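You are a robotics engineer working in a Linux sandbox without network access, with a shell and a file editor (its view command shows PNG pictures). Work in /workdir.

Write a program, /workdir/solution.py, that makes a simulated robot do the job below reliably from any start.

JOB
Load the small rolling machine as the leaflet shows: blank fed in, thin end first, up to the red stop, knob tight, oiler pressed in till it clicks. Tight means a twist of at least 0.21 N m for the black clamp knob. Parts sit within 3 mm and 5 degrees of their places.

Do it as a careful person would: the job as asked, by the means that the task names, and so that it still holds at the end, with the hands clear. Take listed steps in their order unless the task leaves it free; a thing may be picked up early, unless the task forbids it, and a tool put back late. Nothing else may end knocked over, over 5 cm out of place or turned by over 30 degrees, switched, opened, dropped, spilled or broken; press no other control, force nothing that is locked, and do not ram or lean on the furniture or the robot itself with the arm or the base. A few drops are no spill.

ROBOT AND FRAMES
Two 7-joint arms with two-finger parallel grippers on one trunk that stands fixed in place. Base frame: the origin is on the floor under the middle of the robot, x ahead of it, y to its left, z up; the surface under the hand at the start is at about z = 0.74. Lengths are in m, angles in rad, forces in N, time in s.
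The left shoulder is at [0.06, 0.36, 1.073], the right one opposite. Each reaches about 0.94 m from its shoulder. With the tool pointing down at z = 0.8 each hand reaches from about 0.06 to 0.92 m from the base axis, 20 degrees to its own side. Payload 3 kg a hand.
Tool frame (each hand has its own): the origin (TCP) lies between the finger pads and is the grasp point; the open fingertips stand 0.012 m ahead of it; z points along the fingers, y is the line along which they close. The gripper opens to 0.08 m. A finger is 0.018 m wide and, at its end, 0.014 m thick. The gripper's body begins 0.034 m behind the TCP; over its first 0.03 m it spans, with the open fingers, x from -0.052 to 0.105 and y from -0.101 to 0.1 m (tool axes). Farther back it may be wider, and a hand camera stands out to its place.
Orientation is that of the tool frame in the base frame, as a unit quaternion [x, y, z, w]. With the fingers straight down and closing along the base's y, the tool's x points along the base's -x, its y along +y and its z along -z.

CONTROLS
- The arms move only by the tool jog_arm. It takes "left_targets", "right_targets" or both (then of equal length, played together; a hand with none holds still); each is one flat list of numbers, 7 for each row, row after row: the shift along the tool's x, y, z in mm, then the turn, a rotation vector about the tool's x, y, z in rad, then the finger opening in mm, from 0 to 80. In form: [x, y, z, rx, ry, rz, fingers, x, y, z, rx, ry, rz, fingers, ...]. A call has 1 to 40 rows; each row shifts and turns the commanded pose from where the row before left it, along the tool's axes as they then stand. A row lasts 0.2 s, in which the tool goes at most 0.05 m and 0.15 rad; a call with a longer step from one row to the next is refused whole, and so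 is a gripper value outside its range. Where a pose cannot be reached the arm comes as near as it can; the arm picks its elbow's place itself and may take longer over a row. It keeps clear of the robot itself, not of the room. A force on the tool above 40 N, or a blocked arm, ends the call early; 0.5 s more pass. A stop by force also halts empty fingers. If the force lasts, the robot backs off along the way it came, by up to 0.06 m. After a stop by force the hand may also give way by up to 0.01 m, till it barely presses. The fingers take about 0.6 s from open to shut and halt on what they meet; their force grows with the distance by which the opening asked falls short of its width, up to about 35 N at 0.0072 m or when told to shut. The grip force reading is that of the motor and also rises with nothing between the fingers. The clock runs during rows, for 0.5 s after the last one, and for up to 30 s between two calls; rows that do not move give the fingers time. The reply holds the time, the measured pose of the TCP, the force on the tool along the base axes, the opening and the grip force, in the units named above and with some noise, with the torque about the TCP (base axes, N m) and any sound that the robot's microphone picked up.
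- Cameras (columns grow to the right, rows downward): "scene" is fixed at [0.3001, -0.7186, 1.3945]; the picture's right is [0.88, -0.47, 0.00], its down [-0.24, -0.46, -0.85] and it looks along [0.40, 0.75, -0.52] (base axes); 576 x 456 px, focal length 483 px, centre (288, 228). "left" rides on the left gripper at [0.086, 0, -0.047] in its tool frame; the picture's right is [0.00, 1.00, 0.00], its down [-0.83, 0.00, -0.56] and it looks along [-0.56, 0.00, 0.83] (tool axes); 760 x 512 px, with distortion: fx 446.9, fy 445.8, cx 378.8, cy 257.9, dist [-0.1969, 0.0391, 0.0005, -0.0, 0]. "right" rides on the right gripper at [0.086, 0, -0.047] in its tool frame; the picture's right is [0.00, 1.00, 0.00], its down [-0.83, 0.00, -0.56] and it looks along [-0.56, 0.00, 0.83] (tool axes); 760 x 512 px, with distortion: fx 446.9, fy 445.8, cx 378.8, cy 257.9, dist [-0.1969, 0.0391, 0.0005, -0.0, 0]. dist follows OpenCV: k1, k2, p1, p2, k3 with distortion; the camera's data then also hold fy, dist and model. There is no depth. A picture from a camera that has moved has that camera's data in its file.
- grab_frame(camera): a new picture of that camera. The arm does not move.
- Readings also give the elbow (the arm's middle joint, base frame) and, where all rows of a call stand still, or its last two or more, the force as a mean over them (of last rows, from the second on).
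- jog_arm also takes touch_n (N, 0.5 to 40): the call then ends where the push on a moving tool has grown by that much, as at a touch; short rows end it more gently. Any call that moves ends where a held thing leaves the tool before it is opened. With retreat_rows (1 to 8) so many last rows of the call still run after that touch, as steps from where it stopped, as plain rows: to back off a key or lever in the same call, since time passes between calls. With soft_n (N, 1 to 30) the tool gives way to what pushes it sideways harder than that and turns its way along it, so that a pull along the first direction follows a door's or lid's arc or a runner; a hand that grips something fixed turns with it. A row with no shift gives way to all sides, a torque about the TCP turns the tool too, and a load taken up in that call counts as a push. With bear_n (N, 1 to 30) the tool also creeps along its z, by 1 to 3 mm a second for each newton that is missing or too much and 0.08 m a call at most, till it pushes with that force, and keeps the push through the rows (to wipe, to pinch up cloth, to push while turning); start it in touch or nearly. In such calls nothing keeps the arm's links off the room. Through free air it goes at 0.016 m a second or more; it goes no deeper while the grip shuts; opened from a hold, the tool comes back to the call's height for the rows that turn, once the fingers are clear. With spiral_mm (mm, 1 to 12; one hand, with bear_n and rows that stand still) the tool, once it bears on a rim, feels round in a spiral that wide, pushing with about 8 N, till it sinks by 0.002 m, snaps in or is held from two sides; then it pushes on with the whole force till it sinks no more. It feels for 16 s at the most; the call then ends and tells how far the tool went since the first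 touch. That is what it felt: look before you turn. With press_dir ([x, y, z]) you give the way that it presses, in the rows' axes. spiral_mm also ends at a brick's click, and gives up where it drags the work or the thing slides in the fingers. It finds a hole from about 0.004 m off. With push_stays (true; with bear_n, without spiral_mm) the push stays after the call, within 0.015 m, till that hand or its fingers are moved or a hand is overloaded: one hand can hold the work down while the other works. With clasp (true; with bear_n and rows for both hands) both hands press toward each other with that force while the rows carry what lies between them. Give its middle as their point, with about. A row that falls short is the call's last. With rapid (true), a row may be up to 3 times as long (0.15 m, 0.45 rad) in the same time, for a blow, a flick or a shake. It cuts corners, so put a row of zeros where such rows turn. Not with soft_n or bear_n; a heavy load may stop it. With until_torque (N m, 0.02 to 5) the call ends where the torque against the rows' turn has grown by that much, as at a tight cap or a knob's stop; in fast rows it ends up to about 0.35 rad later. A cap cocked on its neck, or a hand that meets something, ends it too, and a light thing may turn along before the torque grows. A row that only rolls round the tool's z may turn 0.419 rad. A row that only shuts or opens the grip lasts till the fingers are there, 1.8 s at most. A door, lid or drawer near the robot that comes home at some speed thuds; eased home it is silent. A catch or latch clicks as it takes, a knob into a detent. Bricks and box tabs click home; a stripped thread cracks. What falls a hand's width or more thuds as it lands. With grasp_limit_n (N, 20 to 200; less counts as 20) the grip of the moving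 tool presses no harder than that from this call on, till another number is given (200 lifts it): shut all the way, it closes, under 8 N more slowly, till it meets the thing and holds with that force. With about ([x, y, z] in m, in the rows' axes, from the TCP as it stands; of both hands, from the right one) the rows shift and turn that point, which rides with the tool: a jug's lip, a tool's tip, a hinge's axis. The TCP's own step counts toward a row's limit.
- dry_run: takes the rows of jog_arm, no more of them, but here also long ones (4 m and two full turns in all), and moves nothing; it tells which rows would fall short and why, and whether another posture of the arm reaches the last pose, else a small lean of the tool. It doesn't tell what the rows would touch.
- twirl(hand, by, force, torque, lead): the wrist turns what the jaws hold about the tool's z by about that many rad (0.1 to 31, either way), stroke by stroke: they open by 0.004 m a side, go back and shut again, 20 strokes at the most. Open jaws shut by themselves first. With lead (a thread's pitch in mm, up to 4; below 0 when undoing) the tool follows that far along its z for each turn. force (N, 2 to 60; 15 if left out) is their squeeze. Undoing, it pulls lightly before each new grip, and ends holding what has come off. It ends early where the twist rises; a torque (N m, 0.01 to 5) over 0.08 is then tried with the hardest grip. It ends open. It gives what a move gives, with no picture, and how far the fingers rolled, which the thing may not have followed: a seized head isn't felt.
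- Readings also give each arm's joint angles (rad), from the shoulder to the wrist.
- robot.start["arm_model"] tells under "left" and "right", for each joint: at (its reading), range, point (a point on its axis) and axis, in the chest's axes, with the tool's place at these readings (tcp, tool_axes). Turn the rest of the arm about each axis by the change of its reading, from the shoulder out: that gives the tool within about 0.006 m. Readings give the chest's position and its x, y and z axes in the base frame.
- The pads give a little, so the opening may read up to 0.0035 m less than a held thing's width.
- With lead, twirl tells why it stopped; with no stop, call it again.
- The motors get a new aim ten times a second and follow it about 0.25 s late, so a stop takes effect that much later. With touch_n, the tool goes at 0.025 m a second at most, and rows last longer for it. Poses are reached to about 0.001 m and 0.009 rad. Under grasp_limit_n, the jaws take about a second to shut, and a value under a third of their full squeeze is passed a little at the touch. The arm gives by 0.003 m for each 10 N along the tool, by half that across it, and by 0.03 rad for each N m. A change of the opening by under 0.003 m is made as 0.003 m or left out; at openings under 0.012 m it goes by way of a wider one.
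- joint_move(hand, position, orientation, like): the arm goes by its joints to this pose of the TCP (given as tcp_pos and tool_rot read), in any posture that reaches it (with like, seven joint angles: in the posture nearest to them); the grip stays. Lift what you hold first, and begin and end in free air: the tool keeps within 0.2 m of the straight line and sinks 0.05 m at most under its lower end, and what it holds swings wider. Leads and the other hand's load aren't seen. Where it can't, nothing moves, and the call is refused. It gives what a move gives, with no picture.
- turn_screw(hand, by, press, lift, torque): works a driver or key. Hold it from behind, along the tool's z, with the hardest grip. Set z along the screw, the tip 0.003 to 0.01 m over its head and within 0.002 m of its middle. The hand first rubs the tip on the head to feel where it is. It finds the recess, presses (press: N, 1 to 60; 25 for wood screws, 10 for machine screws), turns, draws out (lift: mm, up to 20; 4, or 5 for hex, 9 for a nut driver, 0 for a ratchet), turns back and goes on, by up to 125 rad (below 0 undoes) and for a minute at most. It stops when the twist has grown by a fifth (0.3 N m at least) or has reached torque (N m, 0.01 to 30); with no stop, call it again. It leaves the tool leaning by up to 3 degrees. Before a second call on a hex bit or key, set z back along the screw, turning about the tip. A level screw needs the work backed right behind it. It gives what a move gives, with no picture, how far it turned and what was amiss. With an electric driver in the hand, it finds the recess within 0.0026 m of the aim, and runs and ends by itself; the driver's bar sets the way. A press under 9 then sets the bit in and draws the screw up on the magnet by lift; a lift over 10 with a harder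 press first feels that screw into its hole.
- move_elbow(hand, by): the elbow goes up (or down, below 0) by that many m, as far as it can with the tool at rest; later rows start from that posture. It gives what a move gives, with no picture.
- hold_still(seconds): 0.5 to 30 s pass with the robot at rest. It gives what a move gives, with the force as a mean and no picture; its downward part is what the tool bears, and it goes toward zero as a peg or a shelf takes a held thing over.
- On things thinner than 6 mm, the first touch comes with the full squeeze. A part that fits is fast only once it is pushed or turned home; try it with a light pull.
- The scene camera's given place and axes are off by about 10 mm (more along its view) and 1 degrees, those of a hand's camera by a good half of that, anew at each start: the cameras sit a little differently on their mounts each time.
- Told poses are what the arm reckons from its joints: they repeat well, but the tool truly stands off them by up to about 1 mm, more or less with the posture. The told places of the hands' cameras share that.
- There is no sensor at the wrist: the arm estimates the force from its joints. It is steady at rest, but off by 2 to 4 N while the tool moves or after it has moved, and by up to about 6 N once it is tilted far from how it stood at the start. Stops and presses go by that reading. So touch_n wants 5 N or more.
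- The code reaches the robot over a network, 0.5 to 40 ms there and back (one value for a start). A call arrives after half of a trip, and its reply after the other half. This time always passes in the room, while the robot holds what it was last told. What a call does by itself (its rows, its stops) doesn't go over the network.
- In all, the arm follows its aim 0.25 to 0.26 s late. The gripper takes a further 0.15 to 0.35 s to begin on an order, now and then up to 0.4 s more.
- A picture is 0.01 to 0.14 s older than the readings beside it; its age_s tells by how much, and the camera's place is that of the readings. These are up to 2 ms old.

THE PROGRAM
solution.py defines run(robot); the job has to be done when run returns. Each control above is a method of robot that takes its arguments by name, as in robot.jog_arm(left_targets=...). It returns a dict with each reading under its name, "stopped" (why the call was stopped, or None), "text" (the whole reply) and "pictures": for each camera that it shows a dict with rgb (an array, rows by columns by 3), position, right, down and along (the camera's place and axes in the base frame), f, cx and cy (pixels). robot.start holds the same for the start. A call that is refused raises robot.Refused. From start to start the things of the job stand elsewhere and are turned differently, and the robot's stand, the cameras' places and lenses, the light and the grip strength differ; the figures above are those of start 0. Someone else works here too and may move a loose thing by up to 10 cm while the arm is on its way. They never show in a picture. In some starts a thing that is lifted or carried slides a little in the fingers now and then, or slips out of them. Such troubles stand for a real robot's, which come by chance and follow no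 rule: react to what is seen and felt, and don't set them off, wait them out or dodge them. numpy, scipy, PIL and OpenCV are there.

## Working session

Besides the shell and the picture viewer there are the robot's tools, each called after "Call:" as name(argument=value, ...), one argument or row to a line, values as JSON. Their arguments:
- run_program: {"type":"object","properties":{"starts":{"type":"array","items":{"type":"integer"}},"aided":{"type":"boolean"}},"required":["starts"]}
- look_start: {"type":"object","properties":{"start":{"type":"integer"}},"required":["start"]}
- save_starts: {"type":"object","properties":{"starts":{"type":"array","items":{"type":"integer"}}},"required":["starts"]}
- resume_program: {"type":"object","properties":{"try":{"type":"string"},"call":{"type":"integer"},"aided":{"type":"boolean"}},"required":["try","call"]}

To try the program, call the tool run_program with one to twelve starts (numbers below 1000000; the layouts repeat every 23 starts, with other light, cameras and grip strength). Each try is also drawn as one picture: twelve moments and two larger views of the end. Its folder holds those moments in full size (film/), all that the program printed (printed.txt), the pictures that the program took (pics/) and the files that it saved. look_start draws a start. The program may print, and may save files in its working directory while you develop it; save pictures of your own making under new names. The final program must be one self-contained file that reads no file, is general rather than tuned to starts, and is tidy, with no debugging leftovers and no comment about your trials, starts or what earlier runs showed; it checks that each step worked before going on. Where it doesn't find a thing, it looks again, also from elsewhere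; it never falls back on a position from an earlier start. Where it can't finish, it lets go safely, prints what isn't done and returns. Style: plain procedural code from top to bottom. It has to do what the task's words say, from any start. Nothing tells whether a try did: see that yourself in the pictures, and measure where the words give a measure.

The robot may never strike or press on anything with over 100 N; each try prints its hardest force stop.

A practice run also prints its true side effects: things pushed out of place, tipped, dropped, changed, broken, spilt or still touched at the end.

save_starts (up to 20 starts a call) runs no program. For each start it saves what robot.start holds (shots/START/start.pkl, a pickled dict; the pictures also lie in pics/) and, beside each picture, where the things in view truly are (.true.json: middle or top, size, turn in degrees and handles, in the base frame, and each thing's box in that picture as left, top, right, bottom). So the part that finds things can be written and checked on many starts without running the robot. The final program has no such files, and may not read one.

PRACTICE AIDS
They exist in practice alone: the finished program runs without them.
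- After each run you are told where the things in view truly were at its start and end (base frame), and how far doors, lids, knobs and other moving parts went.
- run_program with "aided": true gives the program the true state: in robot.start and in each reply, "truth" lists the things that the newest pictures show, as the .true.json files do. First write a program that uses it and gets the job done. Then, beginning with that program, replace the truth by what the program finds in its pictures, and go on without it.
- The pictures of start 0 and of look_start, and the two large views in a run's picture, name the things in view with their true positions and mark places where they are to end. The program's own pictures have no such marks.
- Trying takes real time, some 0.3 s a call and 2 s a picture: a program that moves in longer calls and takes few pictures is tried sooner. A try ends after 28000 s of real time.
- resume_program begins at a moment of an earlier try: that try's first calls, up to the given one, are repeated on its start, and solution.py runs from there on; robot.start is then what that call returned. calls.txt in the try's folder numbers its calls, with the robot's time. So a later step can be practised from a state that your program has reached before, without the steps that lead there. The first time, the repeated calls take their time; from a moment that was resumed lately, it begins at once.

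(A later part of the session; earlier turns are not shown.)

```bash
cd /workdir && cat src/70_plan.py src/90_job.py
```

```text
# ---------------------------------------------------------------- choosing a grasp

MOST_LEAN = 66.0
EXTRA_MOVE = 8.0                      # the cost of each further move by way of the bench
SPREADS = (8, 14, 24)                 # by how much the jaws may be opened beyond a part's width


def grasp_set(part_kind, pinches):
    """Grasps as tool poses in the part's frame, from (point, line of closing, width, cost, how far back the TCP may lie)."""
    poses, widths, costs = [], [], []
    for point, closing, span, cost, depths in pinches:
        hand = np.vstack([HAND_SKIN[HAND_SKIN[:, 2] > -110], finger_points(span + 5)])[::2]
        for pitch, flip, depth in product(range(0, 360, 10), (0, 180), depths):
            pose = upright(frame(point), EY, closing) @ turn(EY, pitch) @ turn(EZ, flip) @ shift(0, 0, -depth)
            if depth_in(MODELS[part_kind], carry(pose, hand)).max() < -1.5:
                poses.append(pose), widths.append(span), costs.append(cost + 0.1 * depth)
    return {"poses": np.array(poses), "widths": np.array(widths), "costs": np.array(costs)}


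def heading(degrees):
    return turn(EZ, degrees)[:3, 0]


GRASPS = {part_kind: grasp_set(part_kind, pinches) for part_kind, pinches in {
    "rest": [((0, 0, 36), EY, 24, 0.0, (0,)), ((0, 0, 46), EX, 40, 0.1, (0, 6)), ((0, 0, 30), EX, 40, 0.6, (0,)),
             ((12, 0, 51), EY, 24, 1.0, (0, 4, 7)), ((0, 0, 12), EX, 40, 1.0, (3, 7)), ((0, 0, 12), EY, 24, 1.0, (0,))],
    "stop": [((0, 0, 100.5), heading(yaw), 26, 0.0, (0, 7)) for yaw in range(0, 90, 15)]
            + [((0, 0, z), EX, 19.6, 1.0, (4, 8)) for z in (14, 44, 72)],
    "bush": [((0, 0, -6), EY, 34, 0.0, (0, 4, 10)), ((0, 0, 17), EY, 26, 0.5, (0, 6)), ((0, 0, 7), EZ, 38, 1.0, (0, 4, 8))],
    "blank": [((0, 0, z), EY, 14, abs(z + 6) / 16, (0, 3, 6, 8)) for z in (-42, -15, 20, 32, 48)],
    "pusher": [((0, 0, 56), EX, 50, 0.0, (0, 5)), ((12, 0, 56), EY, 36, 0.3, (0, 5)), ((0, 0, 36), EX, 50, 1.0, (0,)),
               ((0, 0, 12), EX, 50, 1.0, (0,)), ((12, 0, 30), EY, 36, 1.0, (0,)), ((0, 0, 12), EY, 36, 1.0, (0,))],
    "knob": [((0, 0, 17), heading(yaw), 33, 0.0, (0, 3, 6)) for yaw in (0, 15, 30, 45)]
            + [((0, 0, 12), heading(yaw), 33, 1.5, (7,)) for yaw in (0, 30)] + [((0, 0, 12), EZ, 24, 1.5, (3, 7))],
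    "oiler": [((0, 0, 30), EY, 24, 0.0, (0, 3, 6, 8)), ((0, 0, 23), EY, 24, 1.5, (3, 6)), ((0, 0, 37), EY, 24, 1.0, (3, 6)),
              ((0, 0, 23), EZ, 46, 1.0, (2, 6))],
    "guard": [((0, 0, 119), heading(yaw), 24, 0.0, (0,)) for yaw in range(0, 180, 15)],
}.items()}


def twins(part_kind, pose):
    """All poses in which the part looks just as it does in this one."""
    if SECTORS[part_kind] == 36 and abs(pose[2, 2]) < 0.9:
        across = unit(np.cross(EZ, pose[:3, 2]))
        pose = frame(pose[:3, 3], np.c_[across, np.cross(pose[:3, 2], across), pose[:3, 2]])
    return np.array([pose @ turn(EZ, 360 * k / SECTORS[part_kind]) for k in range(SECTORS[part_kind])])


def ease(hand, tools):
    """The cost of each tool pose by its lean and by the arm's limits, there and lifted from there."""
    lean = np.degrees(np.arccos((-tools[:, 2, 2]).clip(-1, 1)))
    lifted = tools.copy()
    lifted[:, 2, 3] = np.maximum(tools[:, 2, 3] + 60, SCENE["bench"] + 230)
    cost = np.maximum(strain(hand, tools), strain(hand, lifted)) + (lean / 35) ** 2 + 6 * tools[:, 2, 1] ** 2
    return np.where(lean < MOST_LEAN, cost, np.inf)


def above_bench(tools):
    lowest = (tools[..., 2, :3] @ HAND["corners"].T).min(-1) - 3
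    return np.minimum(lowest, (tools[..., 2, :3] @ FINGER["corners"].T).min(-1) - 1) + tools[..., 2, 3] > SCENE["bench"]


def room_for(hand, tools, widths, obstacles):
    """The cost of each tool pose by how near it comes to things, and the opening that keeps it clearest."""
    body = gap_of(obstacles, body_points(hand, tools), 0.7)
    sides = np.sign(finger_points(2)[:, 1:2]) * EY / 2
    gaps = np.array([gap_of(obstacles, carry_all(tools, finger_points(0) + (widths + spread).clip(max=80)[:, None, None] * sides), 0)
                     for spread in SPREADS])
    with np.errstate(divide="ignore"):
        cost = np.where(body >= 3, 12 / body, np.inf) + 5 / gaps.max(0).clip(max=8)
    return cost, (widths + np.array(SPREADS)[gaps.clip(max=8).argmax(0)]).clip(max=80)


def hand_fits(hand, tool, opening):
    """Whether the hand can stand at this pose with its jaws so far open."""
    points = np.vstack([body_points(hand, tool[None])[0], carry(tool, finger_points(opening))])
    return np.isfinite(strain(hand, tool[None])[0]) and (points[:, 2] > height_at(height_map(surroundings()), points)).all()


def out_of_sight(tools, point, heights):
    """For each tool pose, whether something stands between its camera and this point."""
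    eyes = carry_all(tools, CAMERA_IN_TOOL[None, :3, 3])
    sight = eyes + (point - eyes) * np.linspace(0, 0.85, 16)[:, None]
    return (height_at(heights, sight) > sight[..., 2]).any(1)


def options(name, poses, obstacles, sweeps=(), watched=None):
    """For each hand and grasp of a part at any of these poses: the least cost, with its tool pose and opening.

    Sweeps are further poses of the hand, each as a change in the base frame, one in the tool's, and the obstacles there;
    watched is a point that the camera should see, with the heights of what may hide it."""
    grasps = GRASPS[kind(name)]
    tools = np.vstack([twins(kind(name), pose) for pose in poses])[:, None] @ grasps["poses"]
    choices = {}
    for hand in JAWS:
        cost = np.where(above_bench(tools), ease(hand, tools.reshape(-1, 4, 4)).reshape(tools.shape[:2]), np.inf)
        if watched is not None:
            cost += 2 * out_of_sight(tools.reshape(-1, 4, 4), *watched).reshape(cost.shape)
        cost[cost > np.sort(cost, 0)[:max(10, len(tools) // 3)][-1]] = np.inf
        opening = np.zeros(cost.shape)
        twin, grasp = np.nonzero(np.isfinite(cost))
        for first in range(0, len(twin), 100):
            some = twin[first:first + 100], grasp[first:first + 100]
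            tight, opening[some] = room_for(hand, tools[some], grasps["widths"][some[1]], obstacles)
            for change, own_change, beside in sweeps:
                there = change @ tools[some] @ own_change
                tight = np.maximum(tight, room_for(hand, there, grasps["widths"][some[1]], beside)[0] + 0.3 * ease(hand, there))
            cost[some] += tight
        best = cost.argmin(0), np.arange(cost.shape[1])
        choices[hand] = {"cost": cost[best] + grasps["costs"] / 2, "tool": tools[best], "opening": opening[best], "back": 0}
    return choices


def options_at(name, pose):
    return options(name, [pose], obstacle_map(surroundings(name) + [(model_of(name), pose)]))


def least(choices):
    return min(choice["cost"].min() for choice in choices.values())


def start_options(name, left_out=()):
    """The grasps of a part from above; failing those, the ones reached along the fingers, or else a little askew."""
    pose, middle, same = PARTS[name], middle_of(name), np.eye(4)
    with_part = obstacle_map(surroundings(name, *left_out) + [(model_of(name), pose)])
    choices = options(name, [pose], with_part)
    if np.isfinite(least(choices)):
        return choices
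    without = obstacle_map(surroundings(name, *left_out))
    choices = options(name, [pose], without, [(same, shift(0, 0, -15), without), (same, shift(0, 0, -32), with_part)])
    if np.isfinite(least(choices)) or name in ("blank", "guard"):
        return {hand: {**choice, "cost": choice["cost"] + 3, "back": 32} for hand, choice in choices.items()}
    if abs(pose[2, 2]) < 0.35:
        pose = upright(frame(middle, pose[:3, :3]), EZ, unit(pose[:3, 2] * (1, 1, 0))) @ frame(-model_of(name)["middle"])
    choices = options(name, spun(pose, middle, (-18, -9, 0, 9, 18)), with_part)
    return {hand: {**choice, "cost": choice["cost"] + 4} for hand, choice in choices.items()}


def best_move(name, starts, ends):
    """The hand and the grasp that serve best at both ends of a move."""
    costs = {hand: starts[hand]["cost"] + ends[hand]["cost"] for hand in JAWS}
    hand = min(costs, key=lambda h: costs[h].min())
    k = costs[hand].argmin()
    in_hand = inv(GRASPS[kind(name)]["poses"][k])
    start = starts[hand]["tool"][k] @ in_hand
    return {"name": name, "hand": hand, "cost": costs[hand][k], "in_hand": in_hand, "width": GRASPS[kind(name)]["widths"][k],
            "start": start, "opening": starts[hand]["opening"][k], "back": starts[hand]["back"],
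            "askew": apart(name, PARTS[name], start)[1] > 4,
            "end": ends[hand]["tool"][k] @ in_hand, "release": ends[hand]["opening"][k]}


def free_spots(name, near, count):
    """Places on the bench, well apart, each with a cost by its room and how far it is from the edges, the robot and near."""
    heights = height_map(surroundings(name))
    taken = (height_at(heights, PLAN) > SCENE["bench"] + 1) | ~SCENE["top"]
    for other in set(PARTS) - {name}:
        taken |= np.linalg.norm(PLAN - middle_of(other)[:2], axis=-1) < 15
    taken |= (np.abs(PLAN - carry(SCENE["machine"], (0, -200, 0))[:2]) < (60, 200)).all(-1)    # the lane of the feed
    room = ndimage.distance_transform_edt(~taken) * CELL
    needed = {"blank": 16, "guard": 55}.get(name, 35)
    away = np.min([np.linalg.norm(PLAN - SHOULDER[hand][:2], axis=-1) for hand in JAWS], 0)
    inland = ndimage.distance_transform_edt(SCENE["top"]) * CELL
    cost = ((90 - room).clip(0) + 0.6 * (130 - inland).clip(0) + 0.15 * (away - 620).clip(0)
            + 0.08 * np.linalg.norm(PLAN - near[:2], axis=-1)) / 25
    cost, spots = np.where(room > needed, cost - cost[room > needed].min(initial=99), np.inf), []
    while len(spots) < count and np.isfinite(cost.min()):
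        spots.append((PLAN[np.unravel_index(cost.argmin(), cost.shape)], cost.min()))
        cost[np.linalg.norm(PLAN - spots[-1][0], axis=-1) < 90] = np.inf
    return spots


def set_down_poses(name, near):
    """Poses in which the part could be put down clear of everything, on the bench's top, and their costs."""
    heights, poses, costs = widened(height_map(surroundings(name)), 12), [], []
    for spot, cost in free_spots(name, near, 9 if name in ("blank", "guard") else 6):
        for lie in PUT_DOWN[kind(name)]:
            for yaw in range(0, 360 // SECTORS[kind(name)] if lie[1] % 180 == 0 else 360, 30):
                pose = shift(*spot, SCENE["bench"]) @ turn(EZ, yaw) @ stance(kind(name), *lie)
                points = carry(pose, SKINS[kind(name)])
                if height_at(heights, points).max() < SCENE["bench"] + 1 and over_bench(points).all():
                    poses.append(pose), costs.append(cost)
    return poses, np.array(costs)


def rough_costs(name, pose):
    """For each hand and grasp, the least cost of a part at this pose on an empty bench."""
    poses = twins(kind(name), pose)
    tools = poses[::3 if len(poses) > 6 else 1, None] @ GRASPS[kind(name)]["poses"]
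    costs = np.full((2, *tools.shape[:2]), np.inf)
    able = above_bench(tools) & (tools[..., 2, 2] < 0)
    costs[:, able] = [ease(hand, tools[able]) for hand in JAWS]
    return costs.min(1) + GRASPS[kind(name)]["costs"] / 2


def cheapest_chain(first, between, last, spot_costs):
    """The cheapest way from start to goal over one to three set-down poses, given each one's costs by hand and grasp."""
    onward = [last]
    for _ in range(3):
        to_goal = spot_costs + (between + onward[-1]).min(1)
        onward.append(np.minimum(last, EXTRA_MOVE + (between + to_goal[:, None]).min(0)))
    chain, here, total = [], first, None
    for after in onward[2::-1]:
        costs = (between + here).min(1) + spot_costs + (between + after).min(1)
        if chain and (here + last).min() <= EXTRA_MOVE + costs.min():
            break
        total = costs.min() if total is None else total
        chain.append(costs.argmin())
        here = between[chain[-1]]
    return total, chain


def by_way_of_bench(name, starts, ends):
    """The best first move to a place on the bench from where the goal can be reached, in one more move or several."""
    def both(choices):
        return np.concatenate([choices[hand]["cost"] for hand in JAWS])

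    poses, spot_costs = set_down_poses(name, middle_of(name))
    between, checked = np.array([rough_costs(name, pose).ravel() + 2.2 for pose in poses]), {}
    while poses and len(checked) < 60:
        total, chain = cheapest_chain(both(starts), between, both(ends), spot_costs)
        unchecked = [k for k in chain if k not in checked]
        if np.isinf(total):
            break
        if not unchecked:
            log("   chain", len(chain), len(checked))
            return {**best_move(name, starts, checked[chain[0]]), "cost": total}
        checked[unchecked[0]] = options_at(name, poses[unchecked[0]])
        between[unchecked[0]] = both(checked[unchecked[0]])
    return {"cost": np.inf}

# ---------------------------------------------------------------- making room

FUMBLES = {}                          # for each part, how often in a row it could not be picked up
AWKWARD = 11.0                        # the cost from which it is worth moving another part out of the way


def covered(name, pose, margin, left_out):
    """Whether another loose part stands over this one at that pose, or within the margin of doing so."""
    heights = height_map([(model_of(n), PARTS[n]) for n in loose_parts() if n != name and n not in left_out])
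    points = carry(pose, SKINS[kind(name)])
    return (height_at(widened(heights, margin), points) > points[:, 2].clip(SCENE["bench"]) + 12).any()


def taking_cost(name, left_out=()):
    return np.inf if covered(name, PARTS[name], 0, left_out) else least(start_options(name, left_out))


def fitting_cost(name, left_out=()):
    if covered(name, drop_off(name), 30 if name == "blank" else 12, left_out):
        return np.inf
    return least(end_options(name, left_out))


def neighbours(name, pose, within):
    """The other loose parts that come so near to this one at that pose, the nearest first."""
    points = carry(pose, SKINS[kind(name)][::7])[:, None, :2]
    gaps = {other: np.linalg.norm(points - carry(PARTS[other], SKINS[kind(other)][::7])[:, :2], axis=-1).min()
            for other in loose_parts() if other != name}
    return sorted([other for other in gaps if gaps[other] < within], key=gaps.get)


def hindrance(name, pose, cost_of):
    """The loose part without which it would be clearly easier to handle this one at that pose, if there is one."""
    cost = cost_of(name)
    near = neighbours(name, pose, 150) if cost > AWKWARD else []
    for left_out in [[other] for other in near] + [near] * (len(near) > 1):
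        if cost_of(name, left_out) < cost - 3:
            return left_out[0]
    return None


def hemmed_in_by(name):
    """A later part that would be hard to take once this one is fitted, if there is one."""
    for other in neighbours(name, place_of(name), 110):
        now = taking_cost(other, loose_parts())
        lying, PARTS[name] = PARTS[name], place_of(name)
        DONE.append(name)
        then = taking_cost(other, loose_parts())
        PARTS[DONE.pop()] = lying
        if then > max(AWKWARD, now + 3):
            return other
    return None


def next_move(name):
    """The next move toward getting this part fitted: the part to move, the plan for it, and how that ends."""
    other = hindrance(name, drop_off(name), fitting_cost) or hemmed_in_by(name)
    mover = other or name
    for _ in range(2):
        mover = hindrance(mover, PARTS[mover], taking_cost) or mover
    starts, aside = start_options(mover), other or mover != name
    if np.isinf(least(starts)) or FUMBLES.get(mover, 0) >= 3:
        return mover, None, nudge
    ends = end_options(mover, loose_parts() if aside else ())
    direct = best_move(mover, starts, ends)
    if aside or np.isinf(direct["cost"]) or direct["askew"]:
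        direct = {"cost": np.inf}
    detour = by_way_of_bench(mover, starts, ends) if direct["cost"] > 9 else {"cost": np.inf}
    log("   plan", name, "via", other, mover, direct.get("hand"), "direct %.1f detour %.1f" % (direct["cost"], detour["cost"]))
    if np.isinf(min(direct["cost"], detour["cost"])):
        return mover, None, nudge
    if direct["cost"] < detour["cost"] + 3:
        return mover, direct, put_in
    return mover, detour, set_down


def choose_rest():
    """The two rests are alike: the one that is easier to take goes in first."""
    rests = ["front rest", "rear rest"]
    if not any(started(name) for name in rests) and taking_cost(rests[1]) < taking_cost(rests[0]):
        PARTS.update(zip(rests, [PARTS[name] for name in reversed(rests)]))


# ---------------------------------------------------------------- the job

TRIES = 10                            # attempts at one step before it is given up


def work_on(name):
    """One attempt to get a part fitted, from wherever it is."""
    free_hands()
    for _ in range(6):
        find_missing()
        if name == "front rest" and "rear rest" not in DONE:
            choose_rest()
        if started(name):
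            mark_("finish " + name)
            return FINISH[name]() if name in FINISH else None
        mover, plan, finish = next_move(name)
        if plan is None:
            FUMBLES[mover] = 0
            nudge(mover)
        else:
            FUMBLES[mover] = FUMBLES.get(mover, 0) + 1
            pick(plan)
            FUMBLES[mover] = 0
            finish(plan)
    raise Trouble(f"the {name} has not got to its place")


def free_hands():
    """After a trouble: puts down what is still held, and lifts both hands clear."""
    for hand in JAWS:
        if hand in HELD:
            if feel(hand, hover(hand, tool_pose(hand)), 14, 4):
                let_go(hand, width(hand) + 12)
            else:
                put_back(hand)
        elif miss(tool_pose(hand), hover(hand, tool_pose(hand)))[0] > 31 or JAWS[hand] < width(hand) - 4:
            if JAWS[hand] < width(hand) - 4:
                set_jaws(hand, width(hand) + 12)
            rise(hand)


def get_bearings(views):
    """Looks the bench over, and finds the machine, the leaflet and the parts; the views so far tell where to look."""
    free_hands()
    for hand in JAWS:
        find_mount(hand, views)
    SCENE["machine"] = spot_machine(views, SCENE["bench"])[1]
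    views[:] = survey()
    machine = calibrate(spot_machine(views, SCENE["bench"])[1], views, [])
    log(p6(machine), [p6(m) for m in MOUNT.values()], edge_support(MACHINE, machine, views, []))
    if edge_support(MACHINE, machine, views, [])[0] < SEEN:
        raise Trouble("the machine is not to be seen")
    SCENE.update(machine=machine, bench=machine[2, 3])
    SCENE.update(leaflet=find_leaflet(views), top=find_top(views))
    for name in SEARCH_ORDER:
        find(name, views)


def inspect():
    """Looks the loaded machine over; a part that is not in its place counts as not done."""
    views = views_round(carry(SCENE["machine"], (0, -200, 60))) + views_round(carry(SCENE["machine"], (0, 0, 80)))
    for name in PLACES:
        fit = best_fit(kind(name), [PARTS[name]], views, surroundings(name))
        PARTS[name] = fit["pose"]
        log("   inspect", name, "%.2f" % fit["merit"], np.round(apart(name, fit["pose"], place_of(name)), 1))
        if fit["merit"] < 0.2 or not in_place(name):
            DONE.remove(name)
            lose(name)


def attempt(what, step, *arguments):
    """Runs a step, and tells whether it went without trouble."""
    try:
        step(*arguments)
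    except Trouble as trouble:
        log("TROUBLE", trouble)
        print(f"{what}: {trouble}")
        return False
    return True


def load_machine():
    """Works through the leaflet, trying each step again after a trouble, and looks the result over."""
    tries = dict.fromkeys(PLACES, 0)
    while len(DONE) < len(PLACES):
        name = next(n for n in PLACES if n not in DONE)
        tries[name] += 1
        if tries[name] > TRIES:
            return
        mark_(name)
        if attempt(name, work_on, name):
            DONE.append(name)
        if len(DONE) == len(PLACES):
            attempt("last look", inspect)


def withdraw():
    free_hands()
    for hand in JAWS:
        park(hand)


def run(robot):
    views = connect(robot)
    if any(attempt("first look", get_bearings, views) for _ in range(3)):
        load_machine()
    if not any(attempt("withdrawing", withdraw) for _ in range(3)):
        print("The hands could not be drawn clear.")
    left = [name for name in PLACES if name not in DONE]
    print(f"Not done: {', '.join(left)}." if left else "The machine is loaded.")
```

```bash
cd /workdir && cat src/80_act.py
```

```text
# ---------------------------------------------------------------- keeping track of the parts

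SEEN = 0.3                            # the merit from which a fit counts
FINE = [(3, 5), (3, 0), (2, 0), (2, 0)]
SEARCH_ORDER = ("pusher", "stop", "front rest", "rear rest", "guard", "blank", "bush", "oiler", "knob")
FEED = 120.0                          # the blank is laid down so far short of the stop
WAY_IN = {"bush": (-18, 3), "blank": (-FEED - 25, 5), "knob": (-3, 11), "oiler": (-3, 6)}    # along each one's own axis


def place_of(name):
    return SCENE["machine"] @ PLACES[name]


def is_round(name):
    return SECTORS[kind(name)] == 36


def apart(name, pose, other):
    """How far two poses of a part differ, in mm and in degrees, leaving out turns that change nothing."""
    distance = np.linalg.norm(middle_of(name, pose) - middle_of(name, other))
    if is_round(name):
        return distance, angle_between(pose[:3, 2], other[:3, 2])
    return distance, min(miss(twin, other)[1] for twin in twins(kind(name), pose))


def nearest_twin(name, pose, to, any_turn=False):
    """The pose among those that look like this one that is turned least from another."""
    if is_round(name) or any_turn:
        return frame(pose[:3, 3], upright(to, EZ, pose[:3, 2])[:3, :3])
    return min(twins(kind(name), pose), key=lambda twin: miss(twin, to)[1])


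def steadied(views):
    """The machine as these views have it, which were taken near one another and share the arm's small error."""
    return refine(MACHINE, SCENE["machine"], views, surroundings()[1:], [1, 1, 1, 6e-4, 6e-4, 1.5e-3], FINE,
                  pivot=views[-1]["tool"][:3, 3])


def lose(name):
    LAST_SEEN[name] = middle_of(name, PARTS.pop(name))


def fit_near(name, guesses, views):
    """The best fit of a part on the machine, close to one of these poses."""
    model, others = model_of(name), surroundings(name)
    spread = [1.5, 1.5, 1.5, *np.array([0.3, 0.3, 3]) / model["radius"]]
    return max((judge(kind(name), refine(model, guess, views, others, spread, FINE), views, others) for guess in guesses),
               key=lambda fit: fit["evidence"])


def find(name, views, near=None):
    """Looks for a part in these views, and notes where it is; one that was seen before may be on its way into its place."""
    fits = [fit for fit in search(kind(name), views, surroundings(), near) if fit["evidence"] > 50]
    if name in LAST_SEEN:
        ways = product(np.arange(*WAY_IN.get(name, (0, 1)), 3), (0, 20, 40) if name == "knob" else (0,))
        fits.append(fit_near(name, [place_of(name) @ shift(0, 0, z) @ turn(EZ, yaw) for z, yaw in ways], views))
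    for fit in sorted(fits, key=lambda f: -f["evidence"]):
        log("   find", name, "%.2f %.0f" % (fit["merit"], fit["evidence"]), p6(fit["pose"]))
        if fit["merit"] > SEEN:
            PARTS[name] = fit["pose"]
            return True
    return False


def views_round(point):
    """Pictures of one spot from several sides, taken by the nearer hand."""
    hand = min(JAWS, key=lambda h: np.linalg.norm(point - SHOULDER[h]))
    sides = [(0, 78, 330), (55, 58, 330), (0, 45, 330), (-55, 58, 330)]
    views = [view for side in sides for view in look_at(hand, point, *side)]
    for view in views:
        view["off"] = inv(camera(view)) @ SCENE["machine"] @ inv(steadied([view])) @ camera(view)
    return views


def shows(view, name):
    """Whether a view takes in enough of a part, where it is thought to be, to tell if it is there."""
    return len(seen_edges(model_of(name), PARTS[name], view, surroundings(name))[0]) >= 50


def review(views, names):
    """Fits these parts anew where the views show enough of them; one that has gone counts as missing."""
    for name in names:
        others = surroundings(name)
        shown = sum(len(seen_edges(model_of(name), PARTS[name], view, others)[0]) for view in views)
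        if shown > 0.8 * sum(len(seen_edges(model_of(name), PARTS[name], {**view, "fingers": []}, [])[0]) for view in views) \
                and any(project(view, carry(PARTS[name], model_of(name)["corners"]))[1].all() for view in views):
            fit = best_fit(kind(name), [PARTS[name]], views, others)
            log("   review", name, "%.2f" % fit["merit"], np.round(apart(name, fit["pose"], PARTS[name]), 1))
            if fit["merit"] < 0.15:
                lose(name)


def find_missing():
    """Looks for each part that is not where it was thought to be: first nearby, then all over the bench."""
    for name in [n for n in SEARCH_ORDER if n not in PARTS]:
        if name in LAST_SEEN:
            views = views_round(np.array([*LAST_SEEN[name][:2], SCENE["bench"] + 20]))
            review(views, loose_parts())
            if find(name, views, LAST_SEEN[name]):
                continue
        views = survey()
        review(views, loose_parts())
        if not find(name, views):
            raise Trouble(f"the {name} is not to be seen")
    if len(PARTS) < len(PLACES):
        find_missing()


# ---------------------------------------------------------------- picking up

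def feel(hand, target, force, stride=2.0):
    """Goes slowly to a pose, and stops where it meets something."""
    return follow(hand, line(AIM[hand], target, stride), touch_n=force)


def lower(hand, target):
    """Goes down among things, to a pose on the way to which nothing should be met."""
    if feel(hand, target, 10, 5) and miss(tool_pose(hand), target)[0] > 3.5:
        raise Trouble(f"the {hand} hand met something on its way down")


def hover(hand, tool):
    """The pose above this one from which the hand travels."""
    if hand in HELD:
        return raised(tool, max(lift_to_travel(hand, tool[None])[0], 24))
    return raised(tool, max(SCENE["bench"] + TRAVEL_Z - carry(tool, load_points(hand))[:, 2].min(), 30))


def rise(hand):
    """Lifts the hand straight up to the height at which it travels."""
    start = AIM[hand]
    move(hand, line(start, raised(start, 14), 7) + line(raised(start, 14), hover(hand, start), 30), still=1)


def look_again(name, views):
    """Fits a part anew to close views, the last of which has to bear it out."""
    fit = best_fit(kind(name), [PARTS[name]], views, surroundings(name))
    fit = judge(kind(name), fit["pose"], views[-1:], surroundings(name))
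    log("   again", name, "%.2f" % fit["merit"], p6(fit["pose"]), np.round(apart(name, fit["pose"], PARTS[name]), 2))
    if fit["merit"] < SEEN:
        lose(name)
        raise Trouble(f"the {name} is no longer where it was")
    PARTS[name] = fit["pose"]


def approach(plan):
    """Brings the open hand close over the part, with a look at it and its neighbours; gives the tool pose that grips it."""
    name, hand = plan["name"], plan["hand"]
    expected, tool = PARTS[name], plan["start"] @ inv(plan["in_hand"])
    before = tool @ shift(0, 0, -plan["back"])
    JAWS[hand] = max(plan["opening"], 64)
    travel(hand, hover(hand, before))
    views = [snap(hand)]
    if not shows(views[0], name):
        views = look_at(hand, middle_of(name), 0, 70, 280) or views
        travel(hand, hover(hand, before))
    look_again(name, views)
    review(views, [n for n in loose_parts() if n != name and np.linalg.norm(middle_of(n) - tool[:3, 3]) < 220])
    if len(PARTS) < len(PLACES):
        raise Trouble("a part has been moved")
    low = max(lift_needed(hand, before[None], 12, 12)[0], 40 - plan["back"])
    if low < tool_pose(hand)[2, 3] - before[2, 3] - 20:
        move(hand, line(AIM[hand], raised(before, low), 14), still=1)
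        views.append(snap(hand))
        if shows(views[-1], name):
            look_again(name, views)
    if max(apart(name, PARTS[name], expected)) > 5:
        raise Trouble(f"the {name} lies otherwise than it seemed")
    return nearest_twin(name, PARTS[name], expected) @ inv(expected) @ tool


def pick(plan):
    """Takes the part as planned, and lifts it."""
    name, hand = plan["name"], plan["hand"]
    tool = approach(plan)
    before = tool @ shift(0, 0, -plan["back"])
    set_jaws(hand, plan["opening"])
    move(hand, line(AIM[hand], raised(before, max(lift_needed(hand, before[None], 5, 4)[0], 0)), 14))
    lose(name)
    stopped = follow(hand, line(AIM[hand], before, 4.5) + line(before, tool, 4.5), touch_n=9)
    slide = inv(tool_pose(hand)) @ tool
    log("   down", stopped, p6(inv(slide)), reading(hand, "force"))
    if stopped and np.linalg.norm(slide[:3, 3]) > 3.5:
        follow(hand, line(AIM[hand], AIM[hand] @ shift(0, 0, -plan["back"]), 5))
        raise Trouble(f"the fingers met something on their way to the {name}")
    set_jaws(hand, 0)
    log("   grip", width(hand), plan["width"], reading(hand, "grip_force"), reading(hand, "force"))
    if not -4.5 < width(hand) - plan["width"] < (9 if plan["askew"] else 3.5):
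        set_jaws(hand, plan["opening"])
        follow(hand, line(AIM[hand], before, 5))
        raise Trouble(f"the fingers did not close on the {name} as they should")
    HELD[hand] = name, frame(slide[:3, 3] * (1, 0, 1), rot(rotvec(slide) * EY)) @ plan["in_hand"]    # the pads line it up
    if plan["back"] and feel(hand, before, 15, 4):
        raise Trouble(f"the {name} is caught")
    rise(hand)
    look_at_load(hand)


# ---------------------------------------------------------------- putting down

def held_pose(hand):
    return tool_pose(hand) @ HELD[hand][1]


def tool_for(hand, pose):
    """The tool pose that brings the held part to this pose."""
    return pose @ inv(HELD[hand][1])


def look_at_load(hand):
    """Fits the held part's pose in the hand to a new picture; gives that view, in which the part hides things."""
    name, in_hand = HELD[hand]
    view = snap(hand)
    tool, model, others = view["tool"], model_of(name), surroundings()
    twist = 0.02 if name in ("stop", "guard", "knob") else 0.004

    def fit_from(slide_x, slide_z, pitch, play):
        guess = tool @ shift(slide_x, 0, slide_z) @ turn(EY, pitch) @ in_hand
        spread = [play, 0.5, play, 0.003, 0.0015 * play ** 3, twist]
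        pose = refine(model, guess, [view], others, spread, [(4, 14)] * (play > 1) + FINE, tool[:3, :3], tool[:3, 3])
        return judge(kind(name), pose, [view], others)

    firm = fit_from(0, 0, 0, 1)
    slid = max((fit_from(-0.85 * far, 0.5 * far, pitch, 3) for far in (-3, 0, 3) for pitch in (-5, 0, 5)), key=lambda f: f["evidence"])
    log("   in hand", name, "%.2f %.2f" % (firm["merit"], slid["merit"]), p6(inv(tool) @ firm["pose"] @ inv(in_hand)), p6(inv(tool) @ slid["pose"] @ inv(in_hand)))
    if max(firm["merit"], slid["merit"]) < 0.45:
        slid = max([slid] + [fit_from(x, z, pitch, 3) for x in (-6, 0, 6) for z in (-4, 3, 10) for pitch in (-30, -15, 0, 15, 30)],
                   key=lambda f: f["evidence"])
        log("   slid", name, "%.2f" % slid["merit"], p6(inv(tool) @ slid["pose"] @ inv(in_hand)))
    fit = slid if slid["merit"] > firm["merit"] + min(0.05 + 0.03 * miss(slid["pose"], firm["pose"])[0], 0.2) else firm
    if fit["merit"] > 0.2:
        HELD[hand] = name, inv(tool) @ fit["pose"]
    return {**view, "fingers": view["fingers"] + [({**model, "slack": -1.0}, held_pose(hand))]}


def bring(plan, way, depth):
    """Brings the held part before the plan's end, which it is to enter by depth along way; gives that end as last seen."""
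    hand, name = plan["hand"], plan["name"]
    in_machine, before = inv(SCENE["machine"]) @ plan["end"], frame(-way * (depth + 4))
    travel(hand, hover(hand, tool_for(hand, before @ plan["end"])))
    views = []
    for _ in range(5):
        views.append(look_at_load(hand))
        machine = steadied(views[:2])
        log("   machine", carry(machine @ inv(SCENE["machine"]), plan["end"][:3, 3]) - plan["end"][:3, 3], p6(inv(SCENE["machine"]) @ machine)[3:])
        goal = nearest_twin(name, machine @ in_machine, held_pose(hand), name == "knob")
        off = miss(held_pose(hand), before @ goal)
        log("   off", np.round(off, 2))
        if off[0] < 3 and off[1] < 1.5:
            return goal
        if not hand_fits(hand, tool_for(hand, goal), plan["release"]):
            break
        ready = tool_for(hand, before @ goal)
        above = raised(ready, max(tool_pose(hand)[2, 3] - ready[2, 3], 8))
        move(hand, line(AIM[hand], above))
        lower(hand, raised(ready, 6))
        move(hand, [ready], still=1)
    raise Trouble(f"the {name} has slid too far in the fingers")


def short_of(hand, goal, way):
    return (goal[:3, 3] - held_pose(hand)[:3, 3]) @ way


def rub_in(hand, goal, press):
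    """Presses the held part down on its rim by so many mm and rubs it round in growing circles, till it sinks."""
    on_rim, centre = tool_pose(hand), frame(goal[:3, 3])
    for steps in np.arange(48).reshape(-1, 8):
        follow(hand, [frame(heading(40 * k) * (1.3 + k / 24) - EZ * press) @ centre @ turn(EZ, 0.8 * np.sin(1.7 * k))
                      @ inv(centre) @ on_rim for k in steps])
        log("   rub", p6(inv(goal) @ held_pose(hand)))
        if tool_pose(hand)[2, 3] < on_rim[2, 3] - 0.6 * press:
            break
    follow(hand, [raised(tool_pose(hand), -press)])


def find_opening(hand, goal, way, depth, sure, tries, press=0):
    """Touches the held part to its opening, a little off each time, till it goes in by sure; gives the goal as found."""
    across = SCENE["machine"][:3, 0]
    for number, (u, v) in enumerate(tries):
        aim = frame(u * across + v * np.cross(across, way)) @ goal
        clear = frame(-way * (depth + 2.5 - short_of(hand, aim, way) + (AIM[hand] - tool_pose(hand))[:3, 3] @ way)) @ AIM[hand]
        if number % 5 == 4 or number and press:
            move(hand, line(AIM[hand], clear), still=1)
            look_at_load(hand)
        move(hand, [clear] + line(clear, tool_for(hand, frame(-way * (depth + 2.5)) @ aim)))
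        stopped = feel(hand, tool_for(hand, frame(-way * (depth - sure - 2)) @ aim), 6, 2.2)
        log("   peck", np.round((u, v), 2), bool(stopped), "in %.1f" % (depth - short_of(hand, aim, way)), p6(held_pose(hand) @ inv(aim) @ frame(aim[:3, 3])) - np.r_[aim[:3, 3], 0, 0, 0], reading(hand, "force"))
        if press and short_of(hand, aim, way) > depth - sure:
            rub_in(hand, aim, press)
            aim = frame(way * short_of(hand, aim, way)) @ held_pose(hand)
        if short_of(hand, aim, way) < depth - sure:
            return aim
    move(hand, line(AIM[hand], tool_for(hand, frame(-way * (depth + 4)) @ goal), 5))
    raise Trouble(f"the {HELD[hand][0]} does not go into its place")


def push_home(hand, goal, way, force):
    """Pushes the held part on till it seats."""
    stopped = feel(hand, tool_for(hand, frame(way * force / 2.5) @ goal), force, 1.5)
    log("   home", bool(stopped), "short %.1f" % short_of(hand, goal, way), reading(hand, "force"))
    look_at_load(hand)
    if short_of(hand, goal, way) > 2.3:
        raise Trouble(f"the {HELD[hand][0]} has not seated")


def let_go(hand, opening):
    """Opens the jaws, notes where the part was left, and lifts the hand clear; gives a view of the part."""
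    follow(hand, line(AIM[hand], tool_pose(hand)))
    name, pose = HELD[hand][0], held_pose(hand)
    del HELD[hand]
    PARTS[name] = pose
    set_jaws(hand, opening)
    move(hand, line(AIM[hand], raised(AIM[hand], 25), 7), still=1)
    view = snap(hand)
    rise(hand)
    return view


def set_down(plan):
    """Stands or lays the held part on the bench, and sees how it has come to rest."""
    hand, name = plan["hand"], plan["name"]
    tilt = angle_between(plan["end"][:3, 2], EZ)
    if plan.get("askew") or all(abs(tilt - abs(degrees)) > 1 for _, degrees in STANCES[kind(name)]):
        return set_down_roughly(plan)
    goal = bring(plan, -EZ, 4)
    feel(hand, tool_for(hand, raised(goal, -4)), 6, 1.5)
    look_again(name, [let_go(hand, plan["release"])])


def set_down_roughly(plan):
    """Sets a part on the bench that was taken askew or will tip there, to be looked for afterwards."""
    hand, tool = plan["hand"], tool_for(plan["hand"], plan["end"])
    travel(hand, hover(hand, tool))
    lower(hand, raised(tool, 14))
    feel(hand, raised(tool, -4), 6, 1.5)
    let_go(hand, max(plan["release"], width(hand) + 14))
    lose(plan["name"])


def put_back(hand):
    """Puts what the hand holds down on the bench, if the arm can."""
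    name = HELD[hand][0]
    look_at_load(hand)
    poses, cost = set_down_poses(name, held_pose(hand)[:3, 3])
    poses = np.reshape([twins(kind(name), pose) for pose in poses], (-1, 4, 4))
    tools = poses @ inv(HELD[hand][1])
    cost = np.repeat(cost, SECTORS[kind(name)]) + ease(hand, tools)
    best = np.argsort(cost)[:150]
    tight, openings = room_for(hand, tools[best], np.full(len(best), width(hand)), obstacle_map(surroundings()))
    k = (cost[best] + tight).argmin()
    if np.isinf(cost[best[k]] + tight[k]):
        raise Trouble(f"there is no place to put the {name} down")
    set_down({"hand": hand, "name": name, "end": poses[best[k]], "release": openings[k]})


# ---------------------------------------------------------------- pushing with the shut fingers

def obstacles_round(name):
    """The obstacles with this part among them, and without it."""
    return obstacle_map(surroundings()), obstacle_map(surroundings(name))


def fingers_at(points, way, reach, with_part, without):
    """The best hand and pose for touching one of these points and pushing on along way so far, with their cost."""
    azimuth = np.degrees(np.arctan2(way[1], way[0]))
    stances = np.array([turn(EY, -lean) @ turn(EX, side) @ turn(EZ, azimuth + yaw) @ DOWN @ shift(0, 0, -7)
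                        for lean in range(0, 46, 5) for side in (0, -20, 20) for yaw in (0, 90, 180, 270)])
    tips = FINGER_SKIN[FINGER_SKIN[:, 2] >= 0]
    stances[:, :3, 3] -= np.outer((carry_all(stances, np.vstack([tips, tips * (1, -1, 1)])) @ way).max(1), way)
    tools = np.vstack([frame(point) @ stances for point in points])
    checks = [(frame(-way * 8) @ tools, with_part)] + [(frame(way * s) @ tools, without) for s in np.linspace(0, reach, 8)]
    costs = {}
    for hand in JAWS:
        cost = np.max([ease(hand, there) for there, _ in checks], 0) + (tools[:, 2, 3] - tools[:, 2, 3].min()) / 10
        gaps = np.where(np.isfinite(cost), GAPS[-1], 0)
        for there, near in checks:
            there = there[gaps > 0]
            gaps[gaps > 0] = np.min([gaps[gaps > 0], gap_of(near, body_points(hand, there), 0.7),
                                     gap_of(near, carry_all(there, finger_points(0)), 0)], 0)
        costs[hand] = cost + np.where(gaps > 0, 10 / gaps.clip(min=1), np.inf)
    hand = min(costs, key=lambda h: costs[h].min())
    return costs[hand].min(), hand, tools[costs[hand].argmin()]


def pushes(name):
    """Straight pushes that bring a part into more room, the best first: the gain, the way and the length of each."""
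    heights, points = height_map(surroundings(name)), carry(PARTS[name], SKINS[kind(name)])
    ground = cv2.erode(heights, np.ones((7, 7)))
    sunk = (height_at(ground, points) - points[:, 2]).clip(0) + 2
    grid = np.dstack(np.meshgrid(*[corner + np.arange(size) for corner, size in zip(MAP_CORNER, MAP_SIZE)], indexing="ij"))
    room = ndimage.distance_transform_edt(over_bench(grid) & (heights < points[:, 2].min() - SCENE["bench"] + 8)).clip(max=50)
    lengths, found = np.arange(0, 161, 5), []
    for way in map(heading, range(0, 360, 10)):
        moved = points + lengths[:, None, None] * way
        free = ((height_at(ground, moved) - moved[..., 2] < sunk) & (over_bench(moved) >= over_bench(points))).all(1).cumprod()
        away = np.min([np.linalg.norm(moved.mean(1)[:, :2] - SHOULDER[hand][:2], axis=1) for hand in JAWS], 0)
        worth = height_at(room, moved).mean(1) - 0.2 * (away - 740).clip(0) - 0.04 * lengths
        found += [(worth[k] - worth[0], way, lengths[k]) for k in (3, 6, 10, 15, 20, 26, 32) if free[k]]
    return sorted(found, key=lambda push: -push[0])


def plan_nudge(name):
    """The best push for which the fingers can get behind the part: the hand, its pose at the touch, and the shift."""
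    points, middle = carry(PARTS[name], SKINS[kind(name)]), middle_of(name)
    best, obstacles = (-np.inf, None), obstacles_round(name)
    for gain, way, length in pushes(name)[:60]:
        if gain - 2 < best[0]:
            break
        strip = points[np.abs((points - middle) @ np.cross(EZ, way)) < 14]
        rear = strip[(strip - middle) @ way < ((strip - middle) @ way).min() + 8]
        low, high = rear[:, 2].min(), rear[:, 2].max()
        touch = (middle + way * ((rear - middle) @ way).min()) * (1, 1, 0)
        heights = np.linspace(min(low + 7, high), min(low + 30, high), 3)
        cost, hand, tool = fingers_at([touch + EZ * z for z in heights], way, length, *obstacles)
        log("   push", "%.1f" % gain, way, length, "%.1f" % cost)
        best = max(best, (gain - cost, (hand, tool, way * length)), key=lambda push: push[0])
    if best[1] is None:
        lose(name)
        raise Trouble(f"the {name} can neither be taken nor pushed")
    return best[1]


def nudge(name):
    """Pushes a part that cannot be taken into more room, to be looked for there."""
    hand, tool, push = plan_nudge(name)
    behind = frame(-8 * unit(push)) @ tool
    JAWS[hand] = 0.0
    travel(hand, hover(hand, behind))
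    lose(name)
    lower(hand, behind)
    feel(hand, frame(push) @ tool, 12, 4)
    LAST_SEEN[name] += tool_pose(hand)[:3, 3] - tool[:3, 3]
    move(hand, line(AIM[hand], frame(-6 * unit(push)) @ tool_pose(hand), 3))
    rise(hand)
```

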